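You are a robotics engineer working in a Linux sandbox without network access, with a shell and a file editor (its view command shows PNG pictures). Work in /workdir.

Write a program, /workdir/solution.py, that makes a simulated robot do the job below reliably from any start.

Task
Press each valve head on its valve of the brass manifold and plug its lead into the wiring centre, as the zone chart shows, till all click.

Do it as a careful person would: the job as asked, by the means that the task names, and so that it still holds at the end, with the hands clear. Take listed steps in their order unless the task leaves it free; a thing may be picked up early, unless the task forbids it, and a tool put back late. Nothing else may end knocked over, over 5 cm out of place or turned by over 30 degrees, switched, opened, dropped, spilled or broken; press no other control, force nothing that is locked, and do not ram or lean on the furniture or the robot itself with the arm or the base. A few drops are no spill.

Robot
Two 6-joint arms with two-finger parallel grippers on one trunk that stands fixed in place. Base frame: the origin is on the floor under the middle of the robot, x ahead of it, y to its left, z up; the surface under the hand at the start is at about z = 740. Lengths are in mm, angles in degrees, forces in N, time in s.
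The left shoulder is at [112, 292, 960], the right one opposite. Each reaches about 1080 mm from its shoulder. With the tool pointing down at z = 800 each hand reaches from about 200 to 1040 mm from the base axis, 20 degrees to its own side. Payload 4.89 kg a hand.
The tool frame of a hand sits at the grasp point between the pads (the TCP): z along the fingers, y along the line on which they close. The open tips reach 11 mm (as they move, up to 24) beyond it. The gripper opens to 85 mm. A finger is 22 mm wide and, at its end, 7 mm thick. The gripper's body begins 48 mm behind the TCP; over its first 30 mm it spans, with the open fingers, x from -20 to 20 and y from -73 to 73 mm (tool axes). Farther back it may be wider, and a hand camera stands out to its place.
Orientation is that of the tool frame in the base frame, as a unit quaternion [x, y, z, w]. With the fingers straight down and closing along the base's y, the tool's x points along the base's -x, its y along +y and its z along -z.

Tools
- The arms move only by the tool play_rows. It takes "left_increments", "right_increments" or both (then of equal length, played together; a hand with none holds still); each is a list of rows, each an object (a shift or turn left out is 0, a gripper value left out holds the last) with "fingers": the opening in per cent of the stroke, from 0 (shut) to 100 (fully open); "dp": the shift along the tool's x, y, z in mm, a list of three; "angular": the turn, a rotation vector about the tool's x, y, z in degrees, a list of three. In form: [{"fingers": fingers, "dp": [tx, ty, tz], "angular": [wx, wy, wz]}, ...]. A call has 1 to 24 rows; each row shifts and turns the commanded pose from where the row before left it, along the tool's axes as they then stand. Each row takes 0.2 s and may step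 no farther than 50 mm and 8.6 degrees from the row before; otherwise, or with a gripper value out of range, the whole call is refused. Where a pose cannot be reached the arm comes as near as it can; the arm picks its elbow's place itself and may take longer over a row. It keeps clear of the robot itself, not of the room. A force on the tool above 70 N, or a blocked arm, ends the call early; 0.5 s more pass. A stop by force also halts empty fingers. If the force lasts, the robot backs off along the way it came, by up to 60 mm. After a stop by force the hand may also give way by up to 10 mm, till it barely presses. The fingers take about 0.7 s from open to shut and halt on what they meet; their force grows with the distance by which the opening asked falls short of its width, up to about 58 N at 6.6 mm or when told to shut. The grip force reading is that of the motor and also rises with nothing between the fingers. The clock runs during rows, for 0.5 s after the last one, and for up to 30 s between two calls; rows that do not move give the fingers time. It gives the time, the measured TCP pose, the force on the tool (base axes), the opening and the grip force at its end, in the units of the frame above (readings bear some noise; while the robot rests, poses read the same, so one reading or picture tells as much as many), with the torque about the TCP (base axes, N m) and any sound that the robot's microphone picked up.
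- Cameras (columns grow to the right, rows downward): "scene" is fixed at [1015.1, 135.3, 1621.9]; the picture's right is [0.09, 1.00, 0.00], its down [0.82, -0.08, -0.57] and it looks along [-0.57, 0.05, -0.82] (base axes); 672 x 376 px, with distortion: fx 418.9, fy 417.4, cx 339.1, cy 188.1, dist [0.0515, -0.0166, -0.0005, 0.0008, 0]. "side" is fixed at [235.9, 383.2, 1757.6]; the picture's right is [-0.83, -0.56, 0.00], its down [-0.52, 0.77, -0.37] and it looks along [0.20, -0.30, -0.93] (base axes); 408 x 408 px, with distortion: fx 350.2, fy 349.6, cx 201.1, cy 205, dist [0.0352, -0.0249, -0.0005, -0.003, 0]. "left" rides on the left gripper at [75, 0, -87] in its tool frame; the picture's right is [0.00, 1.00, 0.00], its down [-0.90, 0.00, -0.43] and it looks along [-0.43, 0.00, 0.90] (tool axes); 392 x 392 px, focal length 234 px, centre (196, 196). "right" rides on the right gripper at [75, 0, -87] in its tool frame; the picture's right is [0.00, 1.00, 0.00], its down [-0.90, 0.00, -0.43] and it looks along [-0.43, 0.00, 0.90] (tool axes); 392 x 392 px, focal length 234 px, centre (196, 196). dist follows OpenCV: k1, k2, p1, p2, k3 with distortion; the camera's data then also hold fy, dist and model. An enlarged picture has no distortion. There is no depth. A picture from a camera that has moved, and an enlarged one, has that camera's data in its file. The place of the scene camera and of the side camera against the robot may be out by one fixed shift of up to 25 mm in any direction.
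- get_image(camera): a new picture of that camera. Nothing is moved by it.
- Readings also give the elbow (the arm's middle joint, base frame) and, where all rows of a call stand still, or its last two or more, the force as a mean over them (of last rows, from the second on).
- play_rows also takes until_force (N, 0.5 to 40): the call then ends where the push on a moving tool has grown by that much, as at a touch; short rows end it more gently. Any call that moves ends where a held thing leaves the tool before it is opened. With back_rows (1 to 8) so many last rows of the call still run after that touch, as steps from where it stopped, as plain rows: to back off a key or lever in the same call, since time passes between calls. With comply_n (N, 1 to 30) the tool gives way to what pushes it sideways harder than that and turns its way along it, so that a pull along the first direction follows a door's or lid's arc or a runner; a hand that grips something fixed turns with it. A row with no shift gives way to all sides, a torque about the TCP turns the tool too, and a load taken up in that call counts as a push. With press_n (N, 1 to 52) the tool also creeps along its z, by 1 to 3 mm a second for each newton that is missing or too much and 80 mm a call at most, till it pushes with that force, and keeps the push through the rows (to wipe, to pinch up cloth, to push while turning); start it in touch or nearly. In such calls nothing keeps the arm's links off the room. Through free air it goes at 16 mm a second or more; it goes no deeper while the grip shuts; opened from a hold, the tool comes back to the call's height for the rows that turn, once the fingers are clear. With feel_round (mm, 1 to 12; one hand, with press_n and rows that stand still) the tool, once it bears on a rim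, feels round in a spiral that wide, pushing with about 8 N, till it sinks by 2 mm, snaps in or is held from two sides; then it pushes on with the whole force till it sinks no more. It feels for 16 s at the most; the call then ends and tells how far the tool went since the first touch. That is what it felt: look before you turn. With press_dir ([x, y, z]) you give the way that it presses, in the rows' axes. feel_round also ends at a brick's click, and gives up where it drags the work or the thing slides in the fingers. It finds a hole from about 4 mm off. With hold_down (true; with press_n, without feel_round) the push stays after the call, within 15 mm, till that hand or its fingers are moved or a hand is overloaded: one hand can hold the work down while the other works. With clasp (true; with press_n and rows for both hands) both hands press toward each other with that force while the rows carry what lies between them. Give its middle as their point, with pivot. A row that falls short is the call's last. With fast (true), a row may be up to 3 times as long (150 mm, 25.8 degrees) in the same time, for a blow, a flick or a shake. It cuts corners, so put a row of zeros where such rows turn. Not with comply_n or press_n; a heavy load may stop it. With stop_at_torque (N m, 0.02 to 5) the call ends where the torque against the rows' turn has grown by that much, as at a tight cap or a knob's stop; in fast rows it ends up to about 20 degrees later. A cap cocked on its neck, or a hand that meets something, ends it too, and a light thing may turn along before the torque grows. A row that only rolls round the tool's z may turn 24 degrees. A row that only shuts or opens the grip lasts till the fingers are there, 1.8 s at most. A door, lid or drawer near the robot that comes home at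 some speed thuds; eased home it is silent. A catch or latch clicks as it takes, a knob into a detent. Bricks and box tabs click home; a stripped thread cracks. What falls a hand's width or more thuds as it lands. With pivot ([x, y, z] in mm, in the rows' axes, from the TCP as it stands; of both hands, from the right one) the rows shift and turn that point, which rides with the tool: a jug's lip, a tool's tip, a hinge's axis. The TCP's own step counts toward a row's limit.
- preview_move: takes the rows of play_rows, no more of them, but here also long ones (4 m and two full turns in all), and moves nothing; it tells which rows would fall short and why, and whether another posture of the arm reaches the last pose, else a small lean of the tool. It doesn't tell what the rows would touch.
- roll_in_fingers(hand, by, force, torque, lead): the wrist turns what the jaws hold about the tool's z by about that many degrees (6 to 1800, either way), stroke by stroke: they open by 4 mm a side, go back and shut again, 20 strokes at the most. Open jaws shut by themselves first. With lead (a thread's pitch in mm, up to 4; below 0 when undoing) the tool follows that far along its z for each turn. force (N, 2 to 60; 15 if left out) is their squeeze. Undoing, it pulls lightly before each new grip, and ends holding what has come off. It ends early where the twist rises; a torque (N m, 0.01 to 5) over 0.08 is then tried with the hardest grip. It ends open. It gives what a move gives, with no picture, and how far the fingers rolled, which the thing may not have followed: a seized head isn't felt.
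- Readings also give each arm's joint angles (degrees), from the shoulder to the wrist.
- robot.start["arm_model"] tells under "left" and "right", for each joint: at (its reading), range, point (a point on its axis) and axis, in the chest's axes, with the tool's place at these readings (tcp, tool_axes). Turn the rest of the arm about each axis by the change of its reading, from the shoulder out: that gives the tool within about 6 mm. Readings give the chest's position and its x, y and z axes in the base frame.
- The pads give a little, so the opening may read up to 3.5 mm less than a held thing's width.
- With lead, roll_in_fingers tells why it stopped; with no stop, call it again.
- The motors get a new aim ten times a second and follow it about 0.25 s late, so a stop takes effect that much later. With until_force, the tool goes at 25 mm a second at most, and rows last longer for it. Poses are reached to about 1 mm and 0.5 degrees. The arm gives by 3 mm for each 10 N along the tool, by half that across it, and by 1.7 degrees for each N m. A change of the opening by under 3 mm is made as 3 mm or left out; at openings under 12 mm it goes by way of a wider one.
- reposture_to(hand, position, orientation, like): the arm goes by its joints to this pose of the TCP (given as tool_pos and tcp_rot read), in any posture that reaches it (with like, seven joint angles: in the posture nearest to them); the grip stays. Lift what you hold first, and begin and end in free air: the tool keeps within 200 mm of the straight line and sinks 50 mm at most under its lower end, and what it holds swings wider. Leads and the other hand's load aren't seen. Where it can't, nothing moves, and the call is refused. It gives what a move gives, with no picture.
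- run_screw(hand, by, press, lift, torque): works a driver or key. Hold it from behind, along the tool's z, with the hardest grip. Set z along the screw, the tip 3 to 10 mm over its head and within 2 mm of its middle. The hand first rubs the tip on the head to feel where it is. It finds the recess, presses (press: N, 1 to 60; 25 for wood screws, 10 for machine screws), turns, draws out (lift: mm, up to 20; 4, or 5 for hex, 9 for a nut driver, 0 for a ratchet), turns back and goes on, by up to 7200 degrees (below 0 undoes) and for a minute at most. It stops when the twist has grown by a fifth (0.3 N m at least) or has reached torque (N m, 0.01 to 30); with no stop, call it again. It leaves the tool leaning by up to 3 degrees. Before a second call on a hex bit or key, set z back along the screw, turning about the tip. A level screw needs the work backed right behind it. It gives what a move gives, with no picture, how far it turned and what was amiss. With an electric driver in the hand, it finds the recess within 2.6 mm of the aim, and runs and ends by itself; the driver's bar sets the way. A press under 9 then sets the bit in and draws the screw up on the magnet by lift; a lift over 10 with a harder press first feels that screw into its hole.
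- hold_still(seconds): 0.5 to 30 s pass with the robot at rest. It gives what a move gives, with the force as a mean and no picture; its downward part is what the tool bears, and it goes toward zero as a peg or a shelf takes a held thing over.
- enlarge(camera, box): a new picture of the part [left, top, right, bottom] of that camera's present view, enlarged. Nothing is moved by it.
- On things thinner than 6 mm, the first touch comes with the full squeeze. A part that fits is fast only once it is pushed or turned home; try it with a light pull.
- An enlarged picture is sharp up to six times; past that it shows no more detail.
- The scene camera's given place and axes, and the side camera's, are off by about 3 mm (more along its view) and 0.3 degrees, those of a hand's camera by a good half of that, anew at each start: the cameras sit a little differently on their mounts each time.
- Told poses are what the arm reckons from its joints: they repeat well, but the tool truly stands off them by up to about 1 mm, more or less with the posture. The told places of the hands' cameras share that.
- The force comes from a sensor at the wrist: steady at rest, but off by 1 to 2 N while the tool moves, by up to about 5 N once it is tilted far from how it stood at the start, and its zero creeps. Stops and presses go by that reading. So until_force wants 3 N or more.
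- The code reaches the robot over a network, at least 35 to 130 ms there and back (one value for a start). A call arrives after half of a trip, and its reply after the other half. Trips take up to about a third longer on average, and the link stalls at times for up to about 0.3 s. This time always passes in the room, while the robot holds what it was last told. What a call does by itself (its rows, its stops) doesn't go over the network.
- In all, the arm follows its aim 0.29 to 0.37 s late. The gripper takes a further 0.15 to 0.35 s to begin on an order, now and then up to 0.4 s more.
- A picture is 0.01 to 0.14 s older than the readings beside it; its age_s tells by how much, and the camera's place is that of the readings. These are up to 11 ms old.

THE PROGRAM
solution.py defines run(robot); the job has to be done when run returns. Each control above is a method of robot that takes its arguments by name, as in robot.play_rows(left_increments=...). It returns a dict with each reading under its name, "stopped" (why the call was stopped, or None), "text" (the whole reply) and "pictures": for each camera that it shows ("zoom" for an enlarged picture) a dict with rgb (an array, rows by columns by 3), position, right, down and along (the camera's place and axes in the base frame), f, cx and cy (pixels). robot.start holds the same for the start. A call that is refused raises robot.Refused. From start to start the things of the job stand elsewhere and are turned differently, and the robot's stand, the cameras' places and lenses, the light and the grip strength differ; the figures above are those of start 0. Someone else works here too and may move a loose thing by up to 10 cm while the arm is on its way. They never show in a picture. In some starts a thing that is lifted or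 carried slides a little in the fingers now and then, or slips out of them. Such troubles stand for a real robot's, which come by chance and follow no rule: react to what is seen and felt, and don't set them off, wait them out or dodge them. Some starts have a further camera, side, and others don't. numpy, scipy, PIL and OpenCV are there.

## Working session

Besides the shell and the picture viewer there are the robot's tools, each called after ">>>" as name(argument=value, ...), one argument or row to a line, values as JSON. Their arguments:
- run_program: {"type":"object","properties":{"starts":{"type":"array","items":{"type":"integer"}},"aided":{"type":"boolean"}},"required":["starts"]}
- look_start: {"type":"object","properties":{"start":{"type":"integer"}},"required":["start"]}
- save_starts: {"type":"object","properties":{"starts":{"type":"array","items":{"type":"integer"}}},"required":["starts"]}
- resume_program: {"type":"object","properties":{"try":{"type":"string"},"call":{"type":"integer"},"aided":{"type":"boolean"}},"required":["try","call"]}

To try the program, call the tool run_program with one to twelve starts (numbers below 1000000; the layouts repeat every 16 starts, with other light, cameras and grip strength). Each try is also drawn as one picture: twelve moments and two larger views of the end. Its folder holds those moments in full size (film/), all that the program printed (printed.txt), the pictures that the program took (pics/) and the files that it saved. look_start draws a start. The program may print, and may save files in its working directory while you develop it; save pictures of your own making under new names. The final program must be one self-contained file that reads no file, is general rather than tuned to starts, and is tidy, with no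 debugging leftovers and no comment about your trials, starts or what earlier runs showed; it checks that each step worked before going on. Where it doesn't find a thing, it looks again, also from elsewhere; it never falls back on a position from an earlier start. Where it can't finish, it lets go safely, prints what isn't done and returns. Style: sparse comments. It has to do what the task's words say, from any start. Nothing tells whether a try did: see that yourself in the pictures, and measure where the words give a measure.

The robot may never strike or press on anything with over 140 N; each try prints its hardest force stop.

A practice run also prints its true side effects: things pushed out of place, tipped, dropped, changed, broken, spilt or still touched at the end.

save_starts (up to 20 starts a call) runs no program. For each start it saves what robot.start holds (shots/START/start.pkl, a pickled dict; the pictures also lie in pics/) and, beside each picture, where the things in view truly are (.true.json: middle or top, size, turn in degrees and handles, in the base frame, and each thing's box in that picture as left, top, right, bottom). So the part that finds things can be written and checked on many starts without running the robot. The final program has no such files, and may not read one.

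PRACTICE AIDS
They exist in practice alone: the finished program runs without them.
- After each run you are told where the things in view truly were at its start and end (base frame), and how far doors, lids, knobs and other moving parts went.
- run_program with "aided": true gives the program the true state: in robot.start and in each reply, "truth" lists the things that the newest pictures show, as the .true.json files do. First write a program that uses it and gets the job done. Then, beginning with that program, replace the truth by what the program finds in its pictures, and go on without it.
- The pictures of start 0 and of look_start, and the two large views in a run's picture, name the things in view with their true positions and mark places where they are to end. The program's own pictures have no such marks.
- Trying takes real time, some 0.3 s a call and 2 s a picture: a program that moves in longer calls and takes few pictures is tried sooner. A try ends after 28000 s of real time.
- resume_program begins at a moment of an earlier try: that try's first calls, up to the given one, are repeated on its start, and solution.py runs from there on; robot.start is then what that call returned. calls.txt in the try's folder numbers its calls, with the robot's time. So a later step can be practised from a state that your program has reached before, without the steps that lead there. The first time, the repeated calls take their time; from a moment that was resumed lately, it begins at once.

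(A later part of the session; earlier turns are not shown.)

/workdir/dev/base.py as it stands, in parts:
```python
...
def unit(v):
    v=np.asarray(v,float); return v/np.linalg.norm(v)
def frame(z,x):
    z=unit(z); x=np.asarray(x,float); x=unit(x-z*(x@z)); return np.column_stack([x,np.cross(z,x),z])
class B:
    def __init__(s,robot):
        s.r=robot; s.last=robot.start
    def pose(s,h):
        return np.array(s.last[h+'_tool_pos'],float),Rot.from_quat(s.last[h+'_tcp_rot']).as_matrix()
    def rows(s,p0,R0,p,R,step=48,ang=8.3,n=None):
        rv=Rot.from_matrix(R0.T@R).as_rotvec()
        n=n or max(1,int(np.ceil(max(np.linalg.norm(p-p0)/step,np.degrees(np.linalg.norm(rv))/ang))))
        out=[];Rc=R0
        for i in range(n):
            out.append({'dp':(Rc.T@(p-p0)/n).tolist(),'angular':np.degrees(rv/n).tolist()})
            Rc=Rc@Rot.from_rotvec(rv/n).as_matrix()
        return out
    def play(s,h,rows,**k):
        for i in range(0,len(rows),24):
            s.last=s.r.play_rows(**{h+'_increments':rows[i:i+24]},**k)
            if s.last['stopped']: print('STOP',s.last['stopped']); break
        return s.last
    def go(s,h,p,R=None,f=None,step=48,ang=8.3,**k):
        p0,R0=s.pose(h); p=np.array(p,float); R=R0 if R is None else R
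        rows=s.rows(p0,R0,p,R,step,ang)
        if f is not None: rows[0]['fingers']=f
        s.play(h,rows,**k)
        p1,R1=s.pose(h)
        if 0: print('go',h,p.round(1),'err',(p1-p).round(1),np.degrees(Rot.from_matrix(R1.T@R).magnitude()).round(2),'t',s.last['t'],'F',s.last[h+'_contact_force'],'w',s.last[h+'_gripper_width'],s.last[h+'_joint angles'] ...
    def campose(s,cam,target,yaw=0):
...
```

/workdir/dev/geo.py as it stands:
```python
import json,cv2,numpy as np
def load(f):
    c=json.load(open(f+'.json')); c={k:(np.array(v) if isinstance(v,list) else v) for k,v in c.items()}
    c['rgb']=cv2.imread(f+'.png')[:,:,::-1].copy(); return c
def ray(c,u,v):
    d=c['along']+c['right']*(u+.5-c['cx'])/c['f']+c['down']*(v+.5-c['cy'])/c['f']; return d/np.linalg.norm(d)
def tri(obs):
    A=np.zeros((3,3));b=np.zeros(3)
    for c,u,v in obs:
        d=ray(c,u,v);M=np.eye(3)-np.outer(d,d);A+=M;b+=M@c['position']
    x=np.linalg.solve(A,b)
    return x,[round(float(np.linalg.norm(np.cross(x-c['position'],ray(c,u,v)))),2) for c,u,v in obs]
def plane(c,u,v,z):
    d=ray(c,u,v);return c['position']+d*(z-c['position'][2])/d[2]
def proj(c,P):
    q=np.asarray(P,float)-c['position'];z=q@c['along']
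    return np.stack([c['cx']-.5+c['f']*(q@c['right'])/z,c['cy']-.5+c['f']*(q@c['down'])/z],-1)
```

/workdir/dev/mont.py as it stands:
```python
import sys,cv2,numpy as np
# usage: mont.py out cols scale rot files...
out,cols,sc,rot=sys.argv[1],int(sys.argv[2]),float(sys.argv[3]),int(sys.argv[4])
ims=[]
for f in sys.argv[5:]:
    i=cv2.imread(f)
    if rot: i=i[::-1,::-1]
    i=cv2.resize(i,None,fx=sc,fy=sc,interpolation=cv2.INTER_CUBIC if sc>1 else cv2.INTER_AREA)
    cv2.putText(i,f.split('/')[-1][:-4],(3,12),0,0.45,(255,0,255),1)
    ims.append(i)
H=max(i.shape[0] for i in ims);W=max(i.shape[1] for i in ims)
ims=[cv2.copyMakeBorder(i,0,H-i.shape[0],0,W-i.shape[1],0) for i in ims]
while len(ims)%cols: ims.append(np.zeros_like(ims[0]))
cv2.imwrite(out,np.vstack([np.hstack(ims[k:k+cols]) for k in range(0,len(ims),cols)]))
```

View /workdir/tmp/a.png

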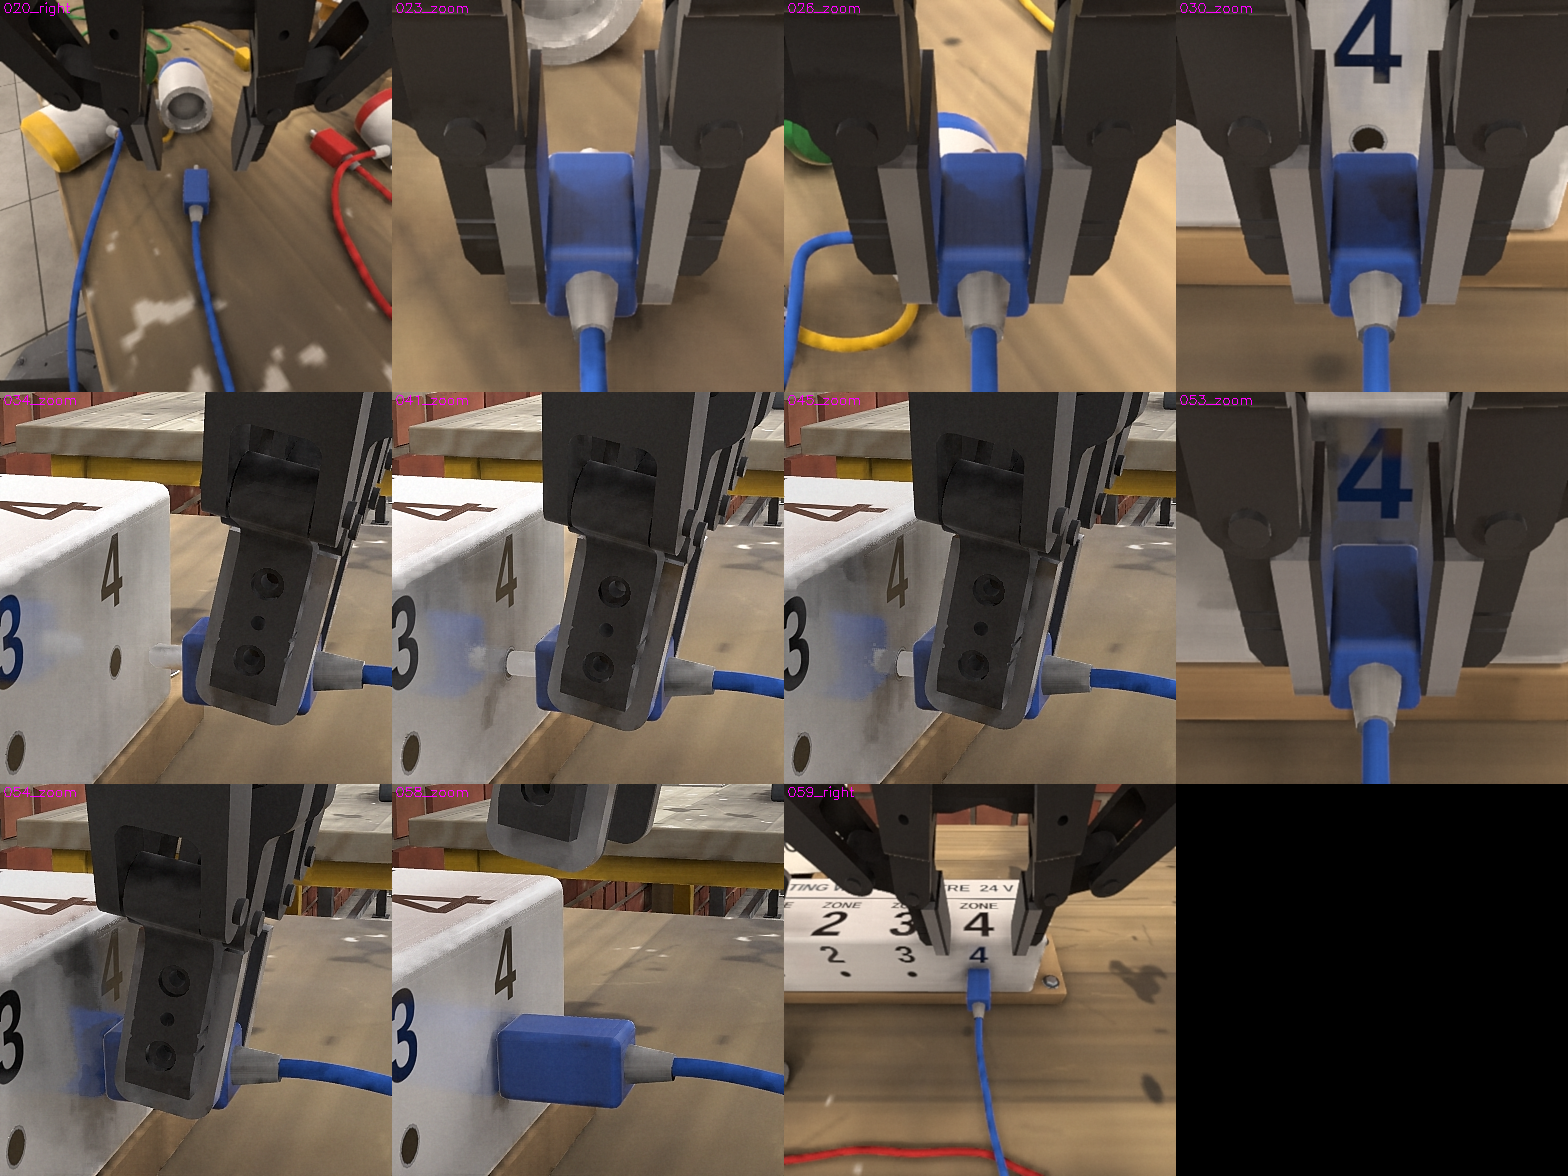

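```bash
cd /workdir
cat > dev/kin.py <<'E'
class Kin:
    def __init__(s,m,chest,axes):
        use=[i for i,a in enumerate(m['axis']) if np.linalg.norm(a)>.5]
        A=np.array(axes,float).T
        s.use=use
        s.at=np.radians(m['at'])[use]; s.lim=np.radians(m['range'])[use]
        s.w=np.array([unit(A@m['axis'][i]) for i in use]); s.pt=np.array([A@m['point'][i]+chest for i in use])
        s.p=A@m['tcp']+chest; s.R=Rot.from_matrix(A@np.array(m['tool_axes']).T).as_matrix()
        s.K=np.array([np.cross(np.eye(3),w) for w in s.w]); s.KK=s.K@s.K
    def fk(s,q):
        R=np.eye(3);t=np.zeros(3);pts=np.empty((6,3));ax=np.empty((6,3))
        for i,d in enumerate(q-s.at):
            pts[i]=R@s.pt[i]+t; ax[i]=R@s.w[i]
            R=R@(np.eye(3)+np.sin(d)*s.K[i]+(1-np.cos(d))*s.KK[i]); t=pts[i]-R@s.pt[i]
        return R@s.p+t,R@s.R,pts,ax
E
cat > dev/e4.py <<'E'
def run(robot):
    b=B(robot)
    L=open('log.txt','w')
    def pr(tag,h='left'):
        r=b.last
        print(tag,r[h+'_tool_pos'],r[h+'_contact_force'],r[h+'_torque'],r[h+'_gripper_width'],r[h+'_joint angles'],r.get('heard'),(r['stopped'] or '')[:60],file=L,flush=True)
    D=frame([0,0,-1],[-1,0,0])
    b.go('left',[480,200,900],D)
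    p,R=b.campose(np.array([450,-150,1000.]),[450,200,1000]); b.go('right',p,R); robot.enlarge(camera='right',box=[106,106,286,286])
    b.go('left',[450,200,900],frame([0,0,-1],[0,-1,0]));  robot.enlarge(camera='right',box=[106,106,286,286])
    b.go('left',[450,200,900],frame([0,0,-1],[0,-1,0]),f=55);b.play('left',[{}]*3);  robot.enlarge(camera='right',box=[106,106,286,286])
    p,R=b.campose(np.array([450,-200,900.]),[500,200,830]); b.go('right',p,R)
    c=np.array([392,198,761.5]); a=np.array([0.017,-1,0]); Z=np.array([0,0,1.]); t=np.radians(30)
    R=frame(-Z*np.cos(t)-a*np.sin(t),a)
    g=c+a*9; p=g-R[:,2]*6
    b.go('left',p-R[:,2]*80,R,f=75); pr('pre')
    b.go('left',p,R); pr('down')
    b.play('left',[{'fingers':0}]); pr('shut'); robot.get_image(camera='left')
    b.go('left',p+[0,0,70]); pr('up')
    Q=Rot.from_rotvec([-np.pi/2,0,0]).as_matrix(); R2=Q@R
    c2=np.array([470,240,766.]); p2=c2+Q@(p-c)
    b.go('left',p2+[0,0,50],R2); pr('turned');  robot.get_image(camera='left'); robot.get_image(camera='right')
    b.go('left',p2+[0,0,5],R2); b.go('left',p2+[0,0,-4],R2,until_force=5);pr('set')
    b.play('left',[{'fingers':75}]); pr('open'); robot.get_image(camera='right')
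    b.go('left',p2-R2[:,2]*60+[0,0,20]);
    R=frame([0,0,-1],[0,-1,0])
    b.go('left',c2+[0,0,100],R); robot.get_image(camera='left');robot.get_image(camera='right')
    b.go('left',c2+[0,0,19],R); b.play('left',[{'fingers':0}]); pr('shut'); robot.get_image(camera='left')
    b.go('left',c2+[0,0,150],R);pr('up')
    R=frame([0,0,-1],[-1,1,0])
    v=np.array([624,343,834.])
    b.go('left',v+[0,0,45+30],R);pr('over');robot.get_image(camera='left')
    b.go('left',v+[0,0,45+6],R);pr('over')
    p,R_=b.campose(np.array([480,150,900.]),v); b.go('right',p-[0,100,-60],R_);b.go('right',p,R_); robot.enlarge(camera='right',box=[146,146,246,246])
    for i in range(16):
        b.play('left',[{'dp':[0,0,2]}]); pr('push')
        if abs(b.last['left_contact_force'][2])>50 or b.last.get('heard'): break
    robot.enlarge(camera='right',box=[146,146,246,246])
    b.play('left',[{'fingers':70}]); pr('open')
    b.go('left',v+[0,0,120]); robot.enlarge(camera='right',box=[146,146,246,246])
E
python3 - <<'E'
s=open('/workdir/dev/base.py').read()
s=s.replace("s.r=robot; s.last=robot.start","s.r=robot; s.last=robot.start; s.cmd={h:s.pose(h) for h in('left','right')}")
s=s.replace("""            if s.last['stopped']: print('STOP',s.last['stopped']); break
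""","""            p,R=s.cmd[h]
            for r in rows[i:i+24]:
                p=p+R@r.get('dp',[0,0,0]); R=R@Rot.from_rotvec(r.get('angular',[0,0,0]),degrees=True).as_matrix()
            s.cmd[h]=p,R
            if s.last['stopped']: s.cmd[h]=s.pose(h); break
""").replace("p0,R0=s.pose(h); p=np","p0,R0=s.cmd[h]; p=np")
open('/workdir/dev/base.py','w').write(s)
E
cat dev/base.py dev/e4.py > solution.py
```

```text
(no output)
```

>>> run_program(
  starts=[0],
)

```text
start 0: the program ran to its end; ended at 57 s after 50 calls; force stops 0; side effects: none; picture: runs/005_start0/film.png
truly, at the start (base frame, mm): green valve lead middle [416.0, 373.0, 745.0]; green valve head middle [392.0, 198.0, 761.0], turned 1.0 degrees; green zone plug middle [349.0, 294.0, 748.0], turned 159.0 degrees; red valve lead middle [454.0, -135.0, 744.0]; red valve head middle [532.0, -9.0, 761.0], turned 158.0 degrees; red zone plug middle [487.0, 7.0, 748.0], turned -2.0 degrees; blue valve lead middle [298.0, -46.0, 727.0]; blue valve head middle [409.0, 109.0, 762.0], turned -21.0 degrees; blue zone plug middle [374.0, 18.0, 748.0], turned -28.0 degrees; yellow valve lead middle [434.0, 231.0, 745.0]; yellow valve head middle [315.0, 101.0, 762.0], turned 114.0 degrees; yellow zone plug middle [517.0, 166.0, 748.0], turned 175.0 degrees
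truly, at the end (base frame, mm): green valve lead middle [492.0, 348.0, 761.0]; green valve head middle [625.0, 343.0, 856.0], turned -56.0 degrees; green zone plug middle [354.0, 288.0, 748.0], turned 129.0 degrees; red valve lead middle [454.0, -135.0, 744.0]; red valve head middle [532.0, -9.0, 761.0], turned 158.0 degrees; red zone plug middle [487.0, 7.0, 748.0], turned -2.0 degrees; blue valve lead middle [298.0, -46.0, 727.0]; blue valve head middle [409.0, 109.0, 762.0], turned -21.0 degrees; blue zone plug middle [374.0, 18.0, 748.0], turned -28.0 degrees; yellow valve lead middle [436.0, 231.0, 745.0]; yellow valve head middle [315.0, 101.0, 762.0], turned 114.0 degrees; yellow zone plug middle [518.0, 170.0, 748.0], turned 171.0 degrees; zone chart middle [855.0, 201.0, 876.0], turned -84.0 degrees
```

```bash
cd /workdir; R=$(ls -d runs/* | tail -1); cat $R/log.txt; python3 dev/mont.py tmp/a.png 4 1 1 $(ls $R/pics/*.png | tail -n +5)
```

```text
pre [393.7, 145.4, 835.4] [-2.5, 1.1, -0.7] [-0.16, -0.29, -0.15] 64.4 [34.9, 18.9, 0.0, 117.9, 118.1, 114.2, 129.7] None 
down [392.3, 185.6, 766.3] [-2.6, 1.2, -0.8] [-0.17, -0.3, -0.17] 64.4 [30.8, 24.9, 0.0, 125.3, 133.3, 115.2, 125.5] None 
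shut [392.3, 185.5, 766.6] [-2.4, 1.6, -0.4] [-0.26, -0.28, -0.17] 42.0 [30.9, 24.9, 0.0, 125.3, 133.3, 115.3, 125.5] None 
up [393.1, 186.3, 836.3] [-2.1, 1.7, -1.6] [-0.23, -0.23, -0.12] 42.0 [30.7, 15.7, 0.0, 123.0, 121.9, 115.2, 125.3] None 
turned [471.4, 245.3, 827.8] [6.7, -0.9, 0.1] [0.23, 0.35, -0.77] 42.0 [-23.7, 19.6, 0.0, 135.0, 119.2, 37.7, 48.8] None 
set [471.5, 244.8, 778.8] [6.5, -1.2, 3.0] [0.32, 0.32, -0.75] 42.0 [-23.6, 28.3, 0.0, 135.6, 128.6, 37.7, 48.9] None stopped in row 1 (left hand): the force on the tool changed 
open [471.5, 244.8, 778.8] [6.4, -0.8, 1.9] [0.36, 0.33, -0.72] 63.6 [-23.6, 28.3, 0.0, 135.4, 128.3, 37.9, 49.2] None 
shut [469.5, 240.1, 785.0] [0.4, 0.4, 0.6] [-0.06, 0.05, -0.02] 42.4 [6.3, 17.6, 0.0, 131.8, 149.2, 90.1, 96.5] None 
up [469.9, 240.1, 916.3] [0.4, 0.0, -0.9] [0.0, 0.07, -0.02] 42.4 [6.3, 1.1, 0.0, 124.1, 124.9, 90.1, 96.5] None 
over [623.7, 343.3, 908.4] [0.2, -0.6, -1.0] [0.05, 0.01, 0.0] 42.4 [-5.8, 17.3, 0.0, 105.8, 122.7, 90.2, -50.5] None 
over [623.7, 343.2, 884.4] [0.2, -0.2, -0.2] [0.02, 0.04, 0.01] 42.4 [-5.8, 19.3, 0.0, 107.3, 126.2, 90.2, -50.4] None 
push [623.8, 343.8, 882.6] [0.8, -0.3, 0.6] [0.01, 0.01, 0.01] 42.4 [-5.9, 19.4, 0.0, 107.5, 126.6, 90.2, -50.5] None 
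push [624.3, 343.6, 881.6] [1.3, -1.2, 3.7] [-0.03, -0.07, -0.02] 42.4 [-5.9, 19.5, 0.0, 107.6, 126.9, 90.0, -50.5] None 
push [624.6, 343.4, 880.9] [2.8, -1.5, 5.2] [-0.08, -0.16, 0.0] 42.4 [-5.9, 19.5, 0.0, 107.8, 127.4, 90.0, -50.5] None 
push [625.0, 342.9, 878.0] [4.5, -1.7, 1.0] [0.02, -0.17, 0.02] 42.4 [-5.9, 19.8, 0.0, 108.0, 127.9, 89.9, -50.5] None 
push [625.2, 343.0, 876.1] [6.2, -3.9, 2.2] [-0.03, -0.16, 0.0] 42.4 [-5.9, 20.0, 0.0, 108.0, 128.0, 89.9, -50.5] None 
push [625.3, 343.0, 876.0] [5.5, -4.5, 7.1] [0.07, -0.08, 0.01] 42.4 [-5.8, 20.0, 0.0, 108.0, 128.0, 90.0, -50.5] None 
push [625.3, 343.1, 875.8] [4.2, -4.5, 11.5] [0.1, -0.07, 0.02] 42.4 [-5.8, 20.1, 0.0, 108.0, 128.1, 90.1, -50.4] None 
push [625.4, 343.1, 875.6] [3.2, -4.5, 16.0] [0.1, -0.02, 0.01] 42.4 [-5.8, 20.1, 0.0, 108.0, 128.1, 90.1, -50.4] None 
push [625.6, 343.1, 875.4] [2.4, -4.2, 20.8] [0.02, 0.08, 0.01] 42.4 [-5.9, 20.2, 0.0, 107.9, 128.1, 90.0, -50.5] None 
push [625.7, 343.1, 875.3] [1.6, -4.0, 23.1] [-0.01, 0.06, 0.01] 42.4 [-5.9, 20.2, 0.0, 107.9, 128.1, 90.0, -50.5] None 
push [625.8, 341.9, 874.6] [1.0, -7.5, 25.2] [-0.04, -0.04, -0.04] 42.0 [-5.7, 20.3, 0.0, 107.9, 128.3, 90.2, -50.3] snap 
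open [625.8, 341.9, 874.6] [0.0, 0.4, 0.4] [-0.06, -0.01, 0.0] 60.0 [-5.6, 20.2, 0.0, 108.0, 128.3, 90.2, -50.3] None 
```

View /workdir/tmp/a.png

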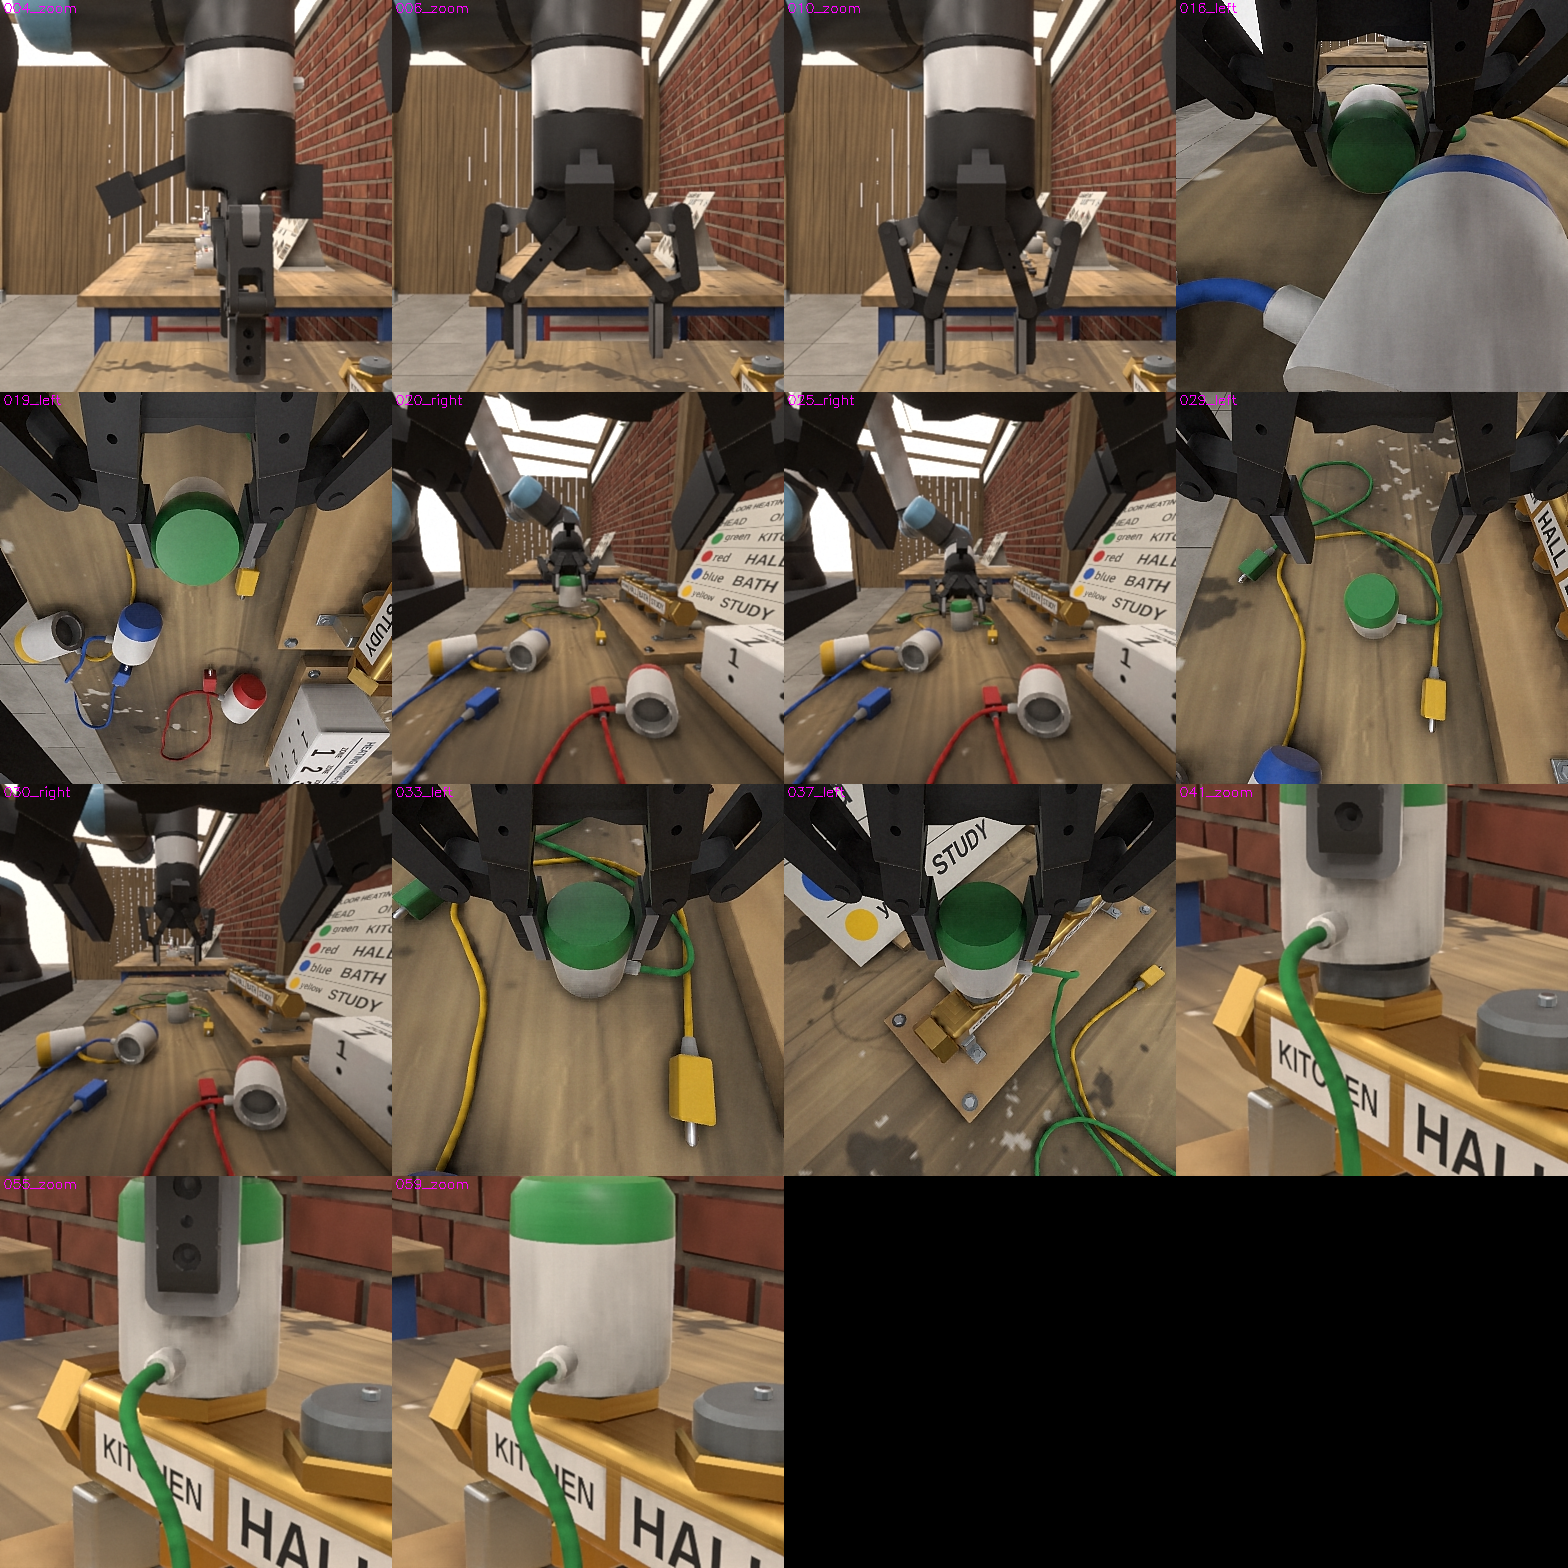

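```bash
cd /workdir
cat > dev/e5.py <<'E'
def run(robot):
    b=B(robot)
    L=open('log.txt','w')
    def pr(tag,h='left'):
        r=b.last
        print(tag,r[h+'_tool_pos'],r[h+'_contact_force'],r.get('heard'),(r['stopped'] or '')[30:70],file=L,flush=True)
    D=frame([0,0,-1],[-1,0,0])
    c=np.array([392,198,761.5]); a=np.array([0.017,-1,0]); Z=np.array([0,0,1.]); t=np.radians(30)
    R=frame(-Z*np.cos(t)-a*np.sin(t),a)
    g=c+a*9; p=g-R[:,2]*6
    b.go('left',p-R[:,2]*80,R,f=75)
    b.go('left',p,R)
    b.play('left',[{'fingers':0}])
    b.go('left',p+[0,0,70])
    Q=Rot.from_rotvec([-np.pi/2,0,0]).as_matrix(); R2=Q@R
    c2=np.array([470,240,766.]); p2=c2+Q@(p-c)
    b.go('left',p2+[0,0,50],R2)
    b.go('left',p2+[0,0,5],R2); b.go('left',p2+[0,0,-4],R2,until_force=5)
    b.play('left',[{'fingers':75}])
    b.go('left',p2-R2[:,2]*60+[0,0,20]);
    R=frame([0,0,-1],[0,-1,0])
    b.go('left',c2+[1,0,100],R)
    b.go('left',c2+[1,0,19],R); b.play('left',[{'fingers':0}])
    b.go('left',c2+[0,0,150],R)
    R=frame([0,0,-1],[-1,1,0])
    v=np.array([625,343,837.])
    b.go('left',v+[0,0,45+30],R)
    for off in [(0,0),(2,0),(3,0),(4,0),(5,0),(-2,0),(-3,0),(-4,0),(0,3),(0,-3),(0,4),(0,-4)]:
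        o=np.array([*off,0])
        b.go('left',v+o+[0,0,45+6],R); b.go('left',v+o+[0,0,45-16],R,until_force=11); pr(off)
        b.go('left',v+o+[0,0,45+6],R)
    b.go('left',v+[5,0,45+3],R)
    b.last=robot.play_rows(left_increments=[{}]*3,press_n=45,feel_round=7); pr('feel'); print(b.last['text'].split('chest axes')[1],b.last['stopped'],b.last.keys(),file=L)
    b.cmd['left']=b.pose('left')
    b.play('left',[{'fingers':70}]); pr('open')
    b.go('left',v+[0,0,150])
    a=np.array([np.cos(np.radians(62)),np.sin(np.radians(62)),0]); t=np.radians(12)
    R=frame(a*np.sin(t)+[0,0,-np.cos(t)],-a); c=np.array([374,18,748.])
    p=c-a*2-R[:,2]*19.5
    b.go('right',p+[0,0,40],R,f=45)
    b.go('right',p,R)
    b.play('right',[{'fingers':0}]); pr('shut','right')
    p0,R0=b.pose('right'); off=R0.T@(c-p0)
    b.go('right',p+[0,0,90])
    a=np.array([1.,0,0]); R=frame(a*np.sin(t)+[0,0,-np.cos(t)],-a)
    s=np.array([600,-175,785.])
    b.go('right',s-a*60-R@off+[0,0,50],R)
    print('nominal',s-a*24-R@off,file=L)
    for o in [(0,0),(2,0),(3,0),(4,0),(-2,0),(-3,0),(-4,0),(0,2),(0,3),(0,4),(0,-2),(0,-3),(0,-4)]:
        q=s+[0,*o]-R@off
        b.go('right',q-a*30,R); b.go('right',q-a*8,R,until_force=10); pr(o,'right')
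        b.go('right',q-a*30,R)
    b.go('right',s+[0,4,2]-R@off-a*27,R)
    b.last=robot.play_rows(right_increments=[{}]*3,press_n=40,feel_round=6,press_dir=(R.T@a).tolist()); pr('feel','right'); print(b.last['stopped'],{k:v for k,v in b.last.items() if 'left_' not in k and k not in('text',)},file=L)
    b.cmd['right']=b.pose('right')
    b.play('right',[{'fingers':40}]); pr('open','right')
    b.go('right',b.pose('right')[0]+[-10,0,50])
E
cat dev/base.py dev/e5.py > solution.py
```

```text
(no output)
```

>>> run_program(
  starts=[0],
)

```text
start 0: the program ran to its end; ended at 139 s after 102 calls; force stops 0; side effects: none; picture: runs/006_start0/film.png
truly, at the start (base frame, mm): green valve lead middle [416.0, 373.0, 745.0]; green valve head middle [392.0, 198.0, 761.0], turned 1.0 degrees; green zone plug middle [349.0, 294.0, 748.0], turned 159.0 degrees; red valve lead middle [454.0, -135.0, 744.0]; red valve head middle [532.0, -9.0, 761.0], turned 158.0 degrees; red zone plug middle [487.0, 7.0, 748.0], turned -2.0 degrees; blue valve lead middle [298.0, -46.0, 727.0]; blue valve head middle [409.0, 109.0, 762.0], turned -21.0 degrees; blue zone plug middle [374.0, 18.0, 748.0], turned -28.0 degrees; yellow valve lead middle [434.0, 231.0, 745.0]; yellow valve head middle [315.0, 101.0, 762.0], turned 114.0 degrees; yellow zone plug middle [517.0, 166.0, 748.0], turned 175.0 degrees
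truly, at the end (base frame, mm): green valve lead middle [495.0, 350.0, 763.0]; green valve head middle [625.0, 343.0, 856.0], turned -57.0 degrees; green zone plug middle [357.0, 287.0, 748.0], turned 125.0 degrees; red valve lead middle [454.0, -135.0, 744.0]; red valve head middle [532.0, -9.0, 761.0], turned 158.0 degrees; red zone plug middle [487.0, 7.0, 748.0], turned -2.0 degrees; blue valve lead middle [372.0, -100.0, 763.0]; blue valve head middle [409.0, 109.0, 762.0], turned -21.0 degrees; blue zone plug middle [585.0, -175.0, 785.0], turned -90.0 degrees; yellow valve lead middle [436.0, 231.0, 744.0]; yellow valve head middle [315.0, 101.0, 762.0], turned 114.0 degrees; yellow zone plug middle [517.0, 168.0, 748.0], turned 171.0 degrees; zone chart middle [855.0, 201.0, 876.0], turned -84.0 degrees
```

```bash
cd /workdir; R=$(ls -d runs/* | tail -1); cut -c1-900 $R/log.txt
```

```text
(0, 0) [625.8, 342.8, 878.9] [2.7, -3.4, -2.1] None the force on the tool changed by as much
(2, 0) [626.8, 341.3, 875.2] [2.9, -6.6, -9.8] snap the force on the tool changed by as much
(3, 0) [627.4, 345.6, 883.9] [0.8, -0.4, 1.2] None the force on the tool changed by as much
(4, 0) [626.8, 341.6, 875.2] [-4.4, -1.6, -11.7] snap the force on the tool changed by as much
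(5, 0) [632.2, 345.0, 883.8] [0.3, 0.0, 1.4] None the force on the tool changed by as much
(-2, 0) [626.5, 341.5, 875.1] [9.6, -4.3, -12.4] snap the force on the tool changed by as much
(-3, 0) [619.4, 344.6, 883.8] [0.1, -0.4, 1.0] None the force on the tool changed by as much
(-4, 0) [620.3, 342.5, 883.7] [0.7, -0.3, 0.3] None the force on the tool changed by as much
(0, 3) [624.6, 345.9, 883.6] [-0.5, -0.1, 1.3] None the force on the tool changed by as much
(0, -3) [626.4, 341.5, 875.0] [6.1, 0.7, -12.8] snap the force on the tool changed by as much
(0, 4) [623.9, 346.0, 883.5] [1.1, -0.3, 1.1] None the force on the tool changed by as much
(0, -4) [626.1, 339.6, 881.5] [1.4, 1.3, -0.4] None the force on the tool changed by as much
feel [626.8, 341.2, 874.6] [-3.4, 1.0, 1.1] snap it sank and bears again, or is held from
: [[1.0, -0.0001, 0.0002], [0.0001, 1.0, 0.0], [-0.0002, 0.0, 1.0]]
heard: snap
stopped in row 3 (left hand): it sank and bears again, or is held from two sides; the commanded pose is now the measured one stopped in row 3 (left hand): it sank and bears again, or is held from two sides; the commanded pose is now the measured one dict_keys(['stopped', 'text', 't', 'left_tool_pos', 'left_tcp_rot', 'left_contact_force', 'left_mean force', 'left_torque', 'left_gripper_width', 'left_gripper_force', 'left_joint angles', 'left_elbow', 'right_tool_pos', 'right_tcp_rot', 'right_contact_force', 'right_mean force', 'right_torque', 'right_gripper_width', 'right_gripper_force', 'right_joint angles', 'right_elbow', "left joints allow a turn about the tool's z of", 'the left tool went since the first touch', 'chest position', 'chest axes', 'heard', 'stopped in row 3 (left hand)', 'pictures'])
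open [626.8, 341.2, 874.6] [0.3, -0.1, 0.2] None 
shut [371.0, 13.1, 767.2] [-0.1, 0.1, 0.8] None 
nominal [ 570.24858433 -174.6436402   804.19490103]
(0, 0) [575.0, -175.0, 803.4] [4.6, -0.7, -1.5] None  the force on the tool changed by as muc
(2, 0) [570.5, -171.5, 804.7] [-0.9, 0.4, 0.7] None  the force on the tool changed by as muc
(3, 0) [570.7, -172.2, 804.2] [-0.5, -0.6, 0.6] None  the force on the tool changed by as muc
(4, 0) [570.7, -170.3, 804.0] [-1.0, -0.1, 1.1] None  the force on the tool changed by as muc
(-2, 0) [570.9, -175.6, 803.4] [-0.4, 3.5, -1.2] None  the force on the tool changed by as muc
(-3, 0) [570.3, -178.9, 805.3] [-0.2, 0.0, 1.0] None  the force on the tool changed by as muc
(-4, 0) [570.6, -178.4, 803.9] [-1.4, 0.0, 0.9] None  the force on the tool changed by as muc
(0, 2) [571.3, -175.0, 803.7] [-0.3, -0.1, -4.8] None  the force on the tool changed by as muc
(0, 3) [570.7, -175.0, 809.3] [-0.1, 0.5, 0.6] None  the force on the tool changed by as muc
(0, 4) [570.3, -174.1, 808.2] [-1.2, 0.6, 1.2] None  the force on the tool changed by as muc
(0, -2) [574.9, -174.9, 803.5] [2.6, 0.1, -0.5] None  the force on the tool changed by as muc
(0, -3) [571.1, -174.6, 800.7] [-1.6, 0.1, 2.3] None  the force on the tool changed by as muc
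(0, -4) [570.5, -174.6, 800.4] [-0.6, 0.1, 0.9] None  the force on the tool changed by as muc
feel [581.7, -174.6, 805.4] [-3.9, -0.3, 0.8] snap  it sank and bears again, or is held fro
stopped in row 3 (right hand): it sank and bears again, or is held from two sides; the commanded pose is now the measured one {'stopped': 'stopped in row 3 (right hand): it sank and bears again, or is held from two sides; the commanded pose is now the measured one', 't': 135.8, 'right_tool_pos': [581.7, -174.6, 805.4], 'right_tcp_rot': [0.0, 0.998, -0.007, 0.055], 'right_contact_force': [-3.9, -0.3, 0.8], 'right_mean force': [-10.13, -0.07, 1.5], 'right_torque': [-0.06, 0.02, -0.02], 'right_gripper_width': 16.0, 'right_gripper_force': 57.6, 'right_joint angles': [12.6, 26.7, 0.0, 114.2, 146.9, 92.1, 12.6], 'right_elbow': [245.1, -371.0, 1340.0], "right joints allow a turn about the tool's z of": [160.0, -180.0], 'the right tool went since the first touch': [11.0, -4.0, -0.9], 'chest position': [-0.2, -0.1, 959.8], 'chest axes': [[1.0, 0.0001, 0.0002], [-0.0001, 1.0, 0.0], [-0.0002, 0.0, 
open [582.5, -175.0, 805.0] [-0.4, 0.6, 0.8] None 
```

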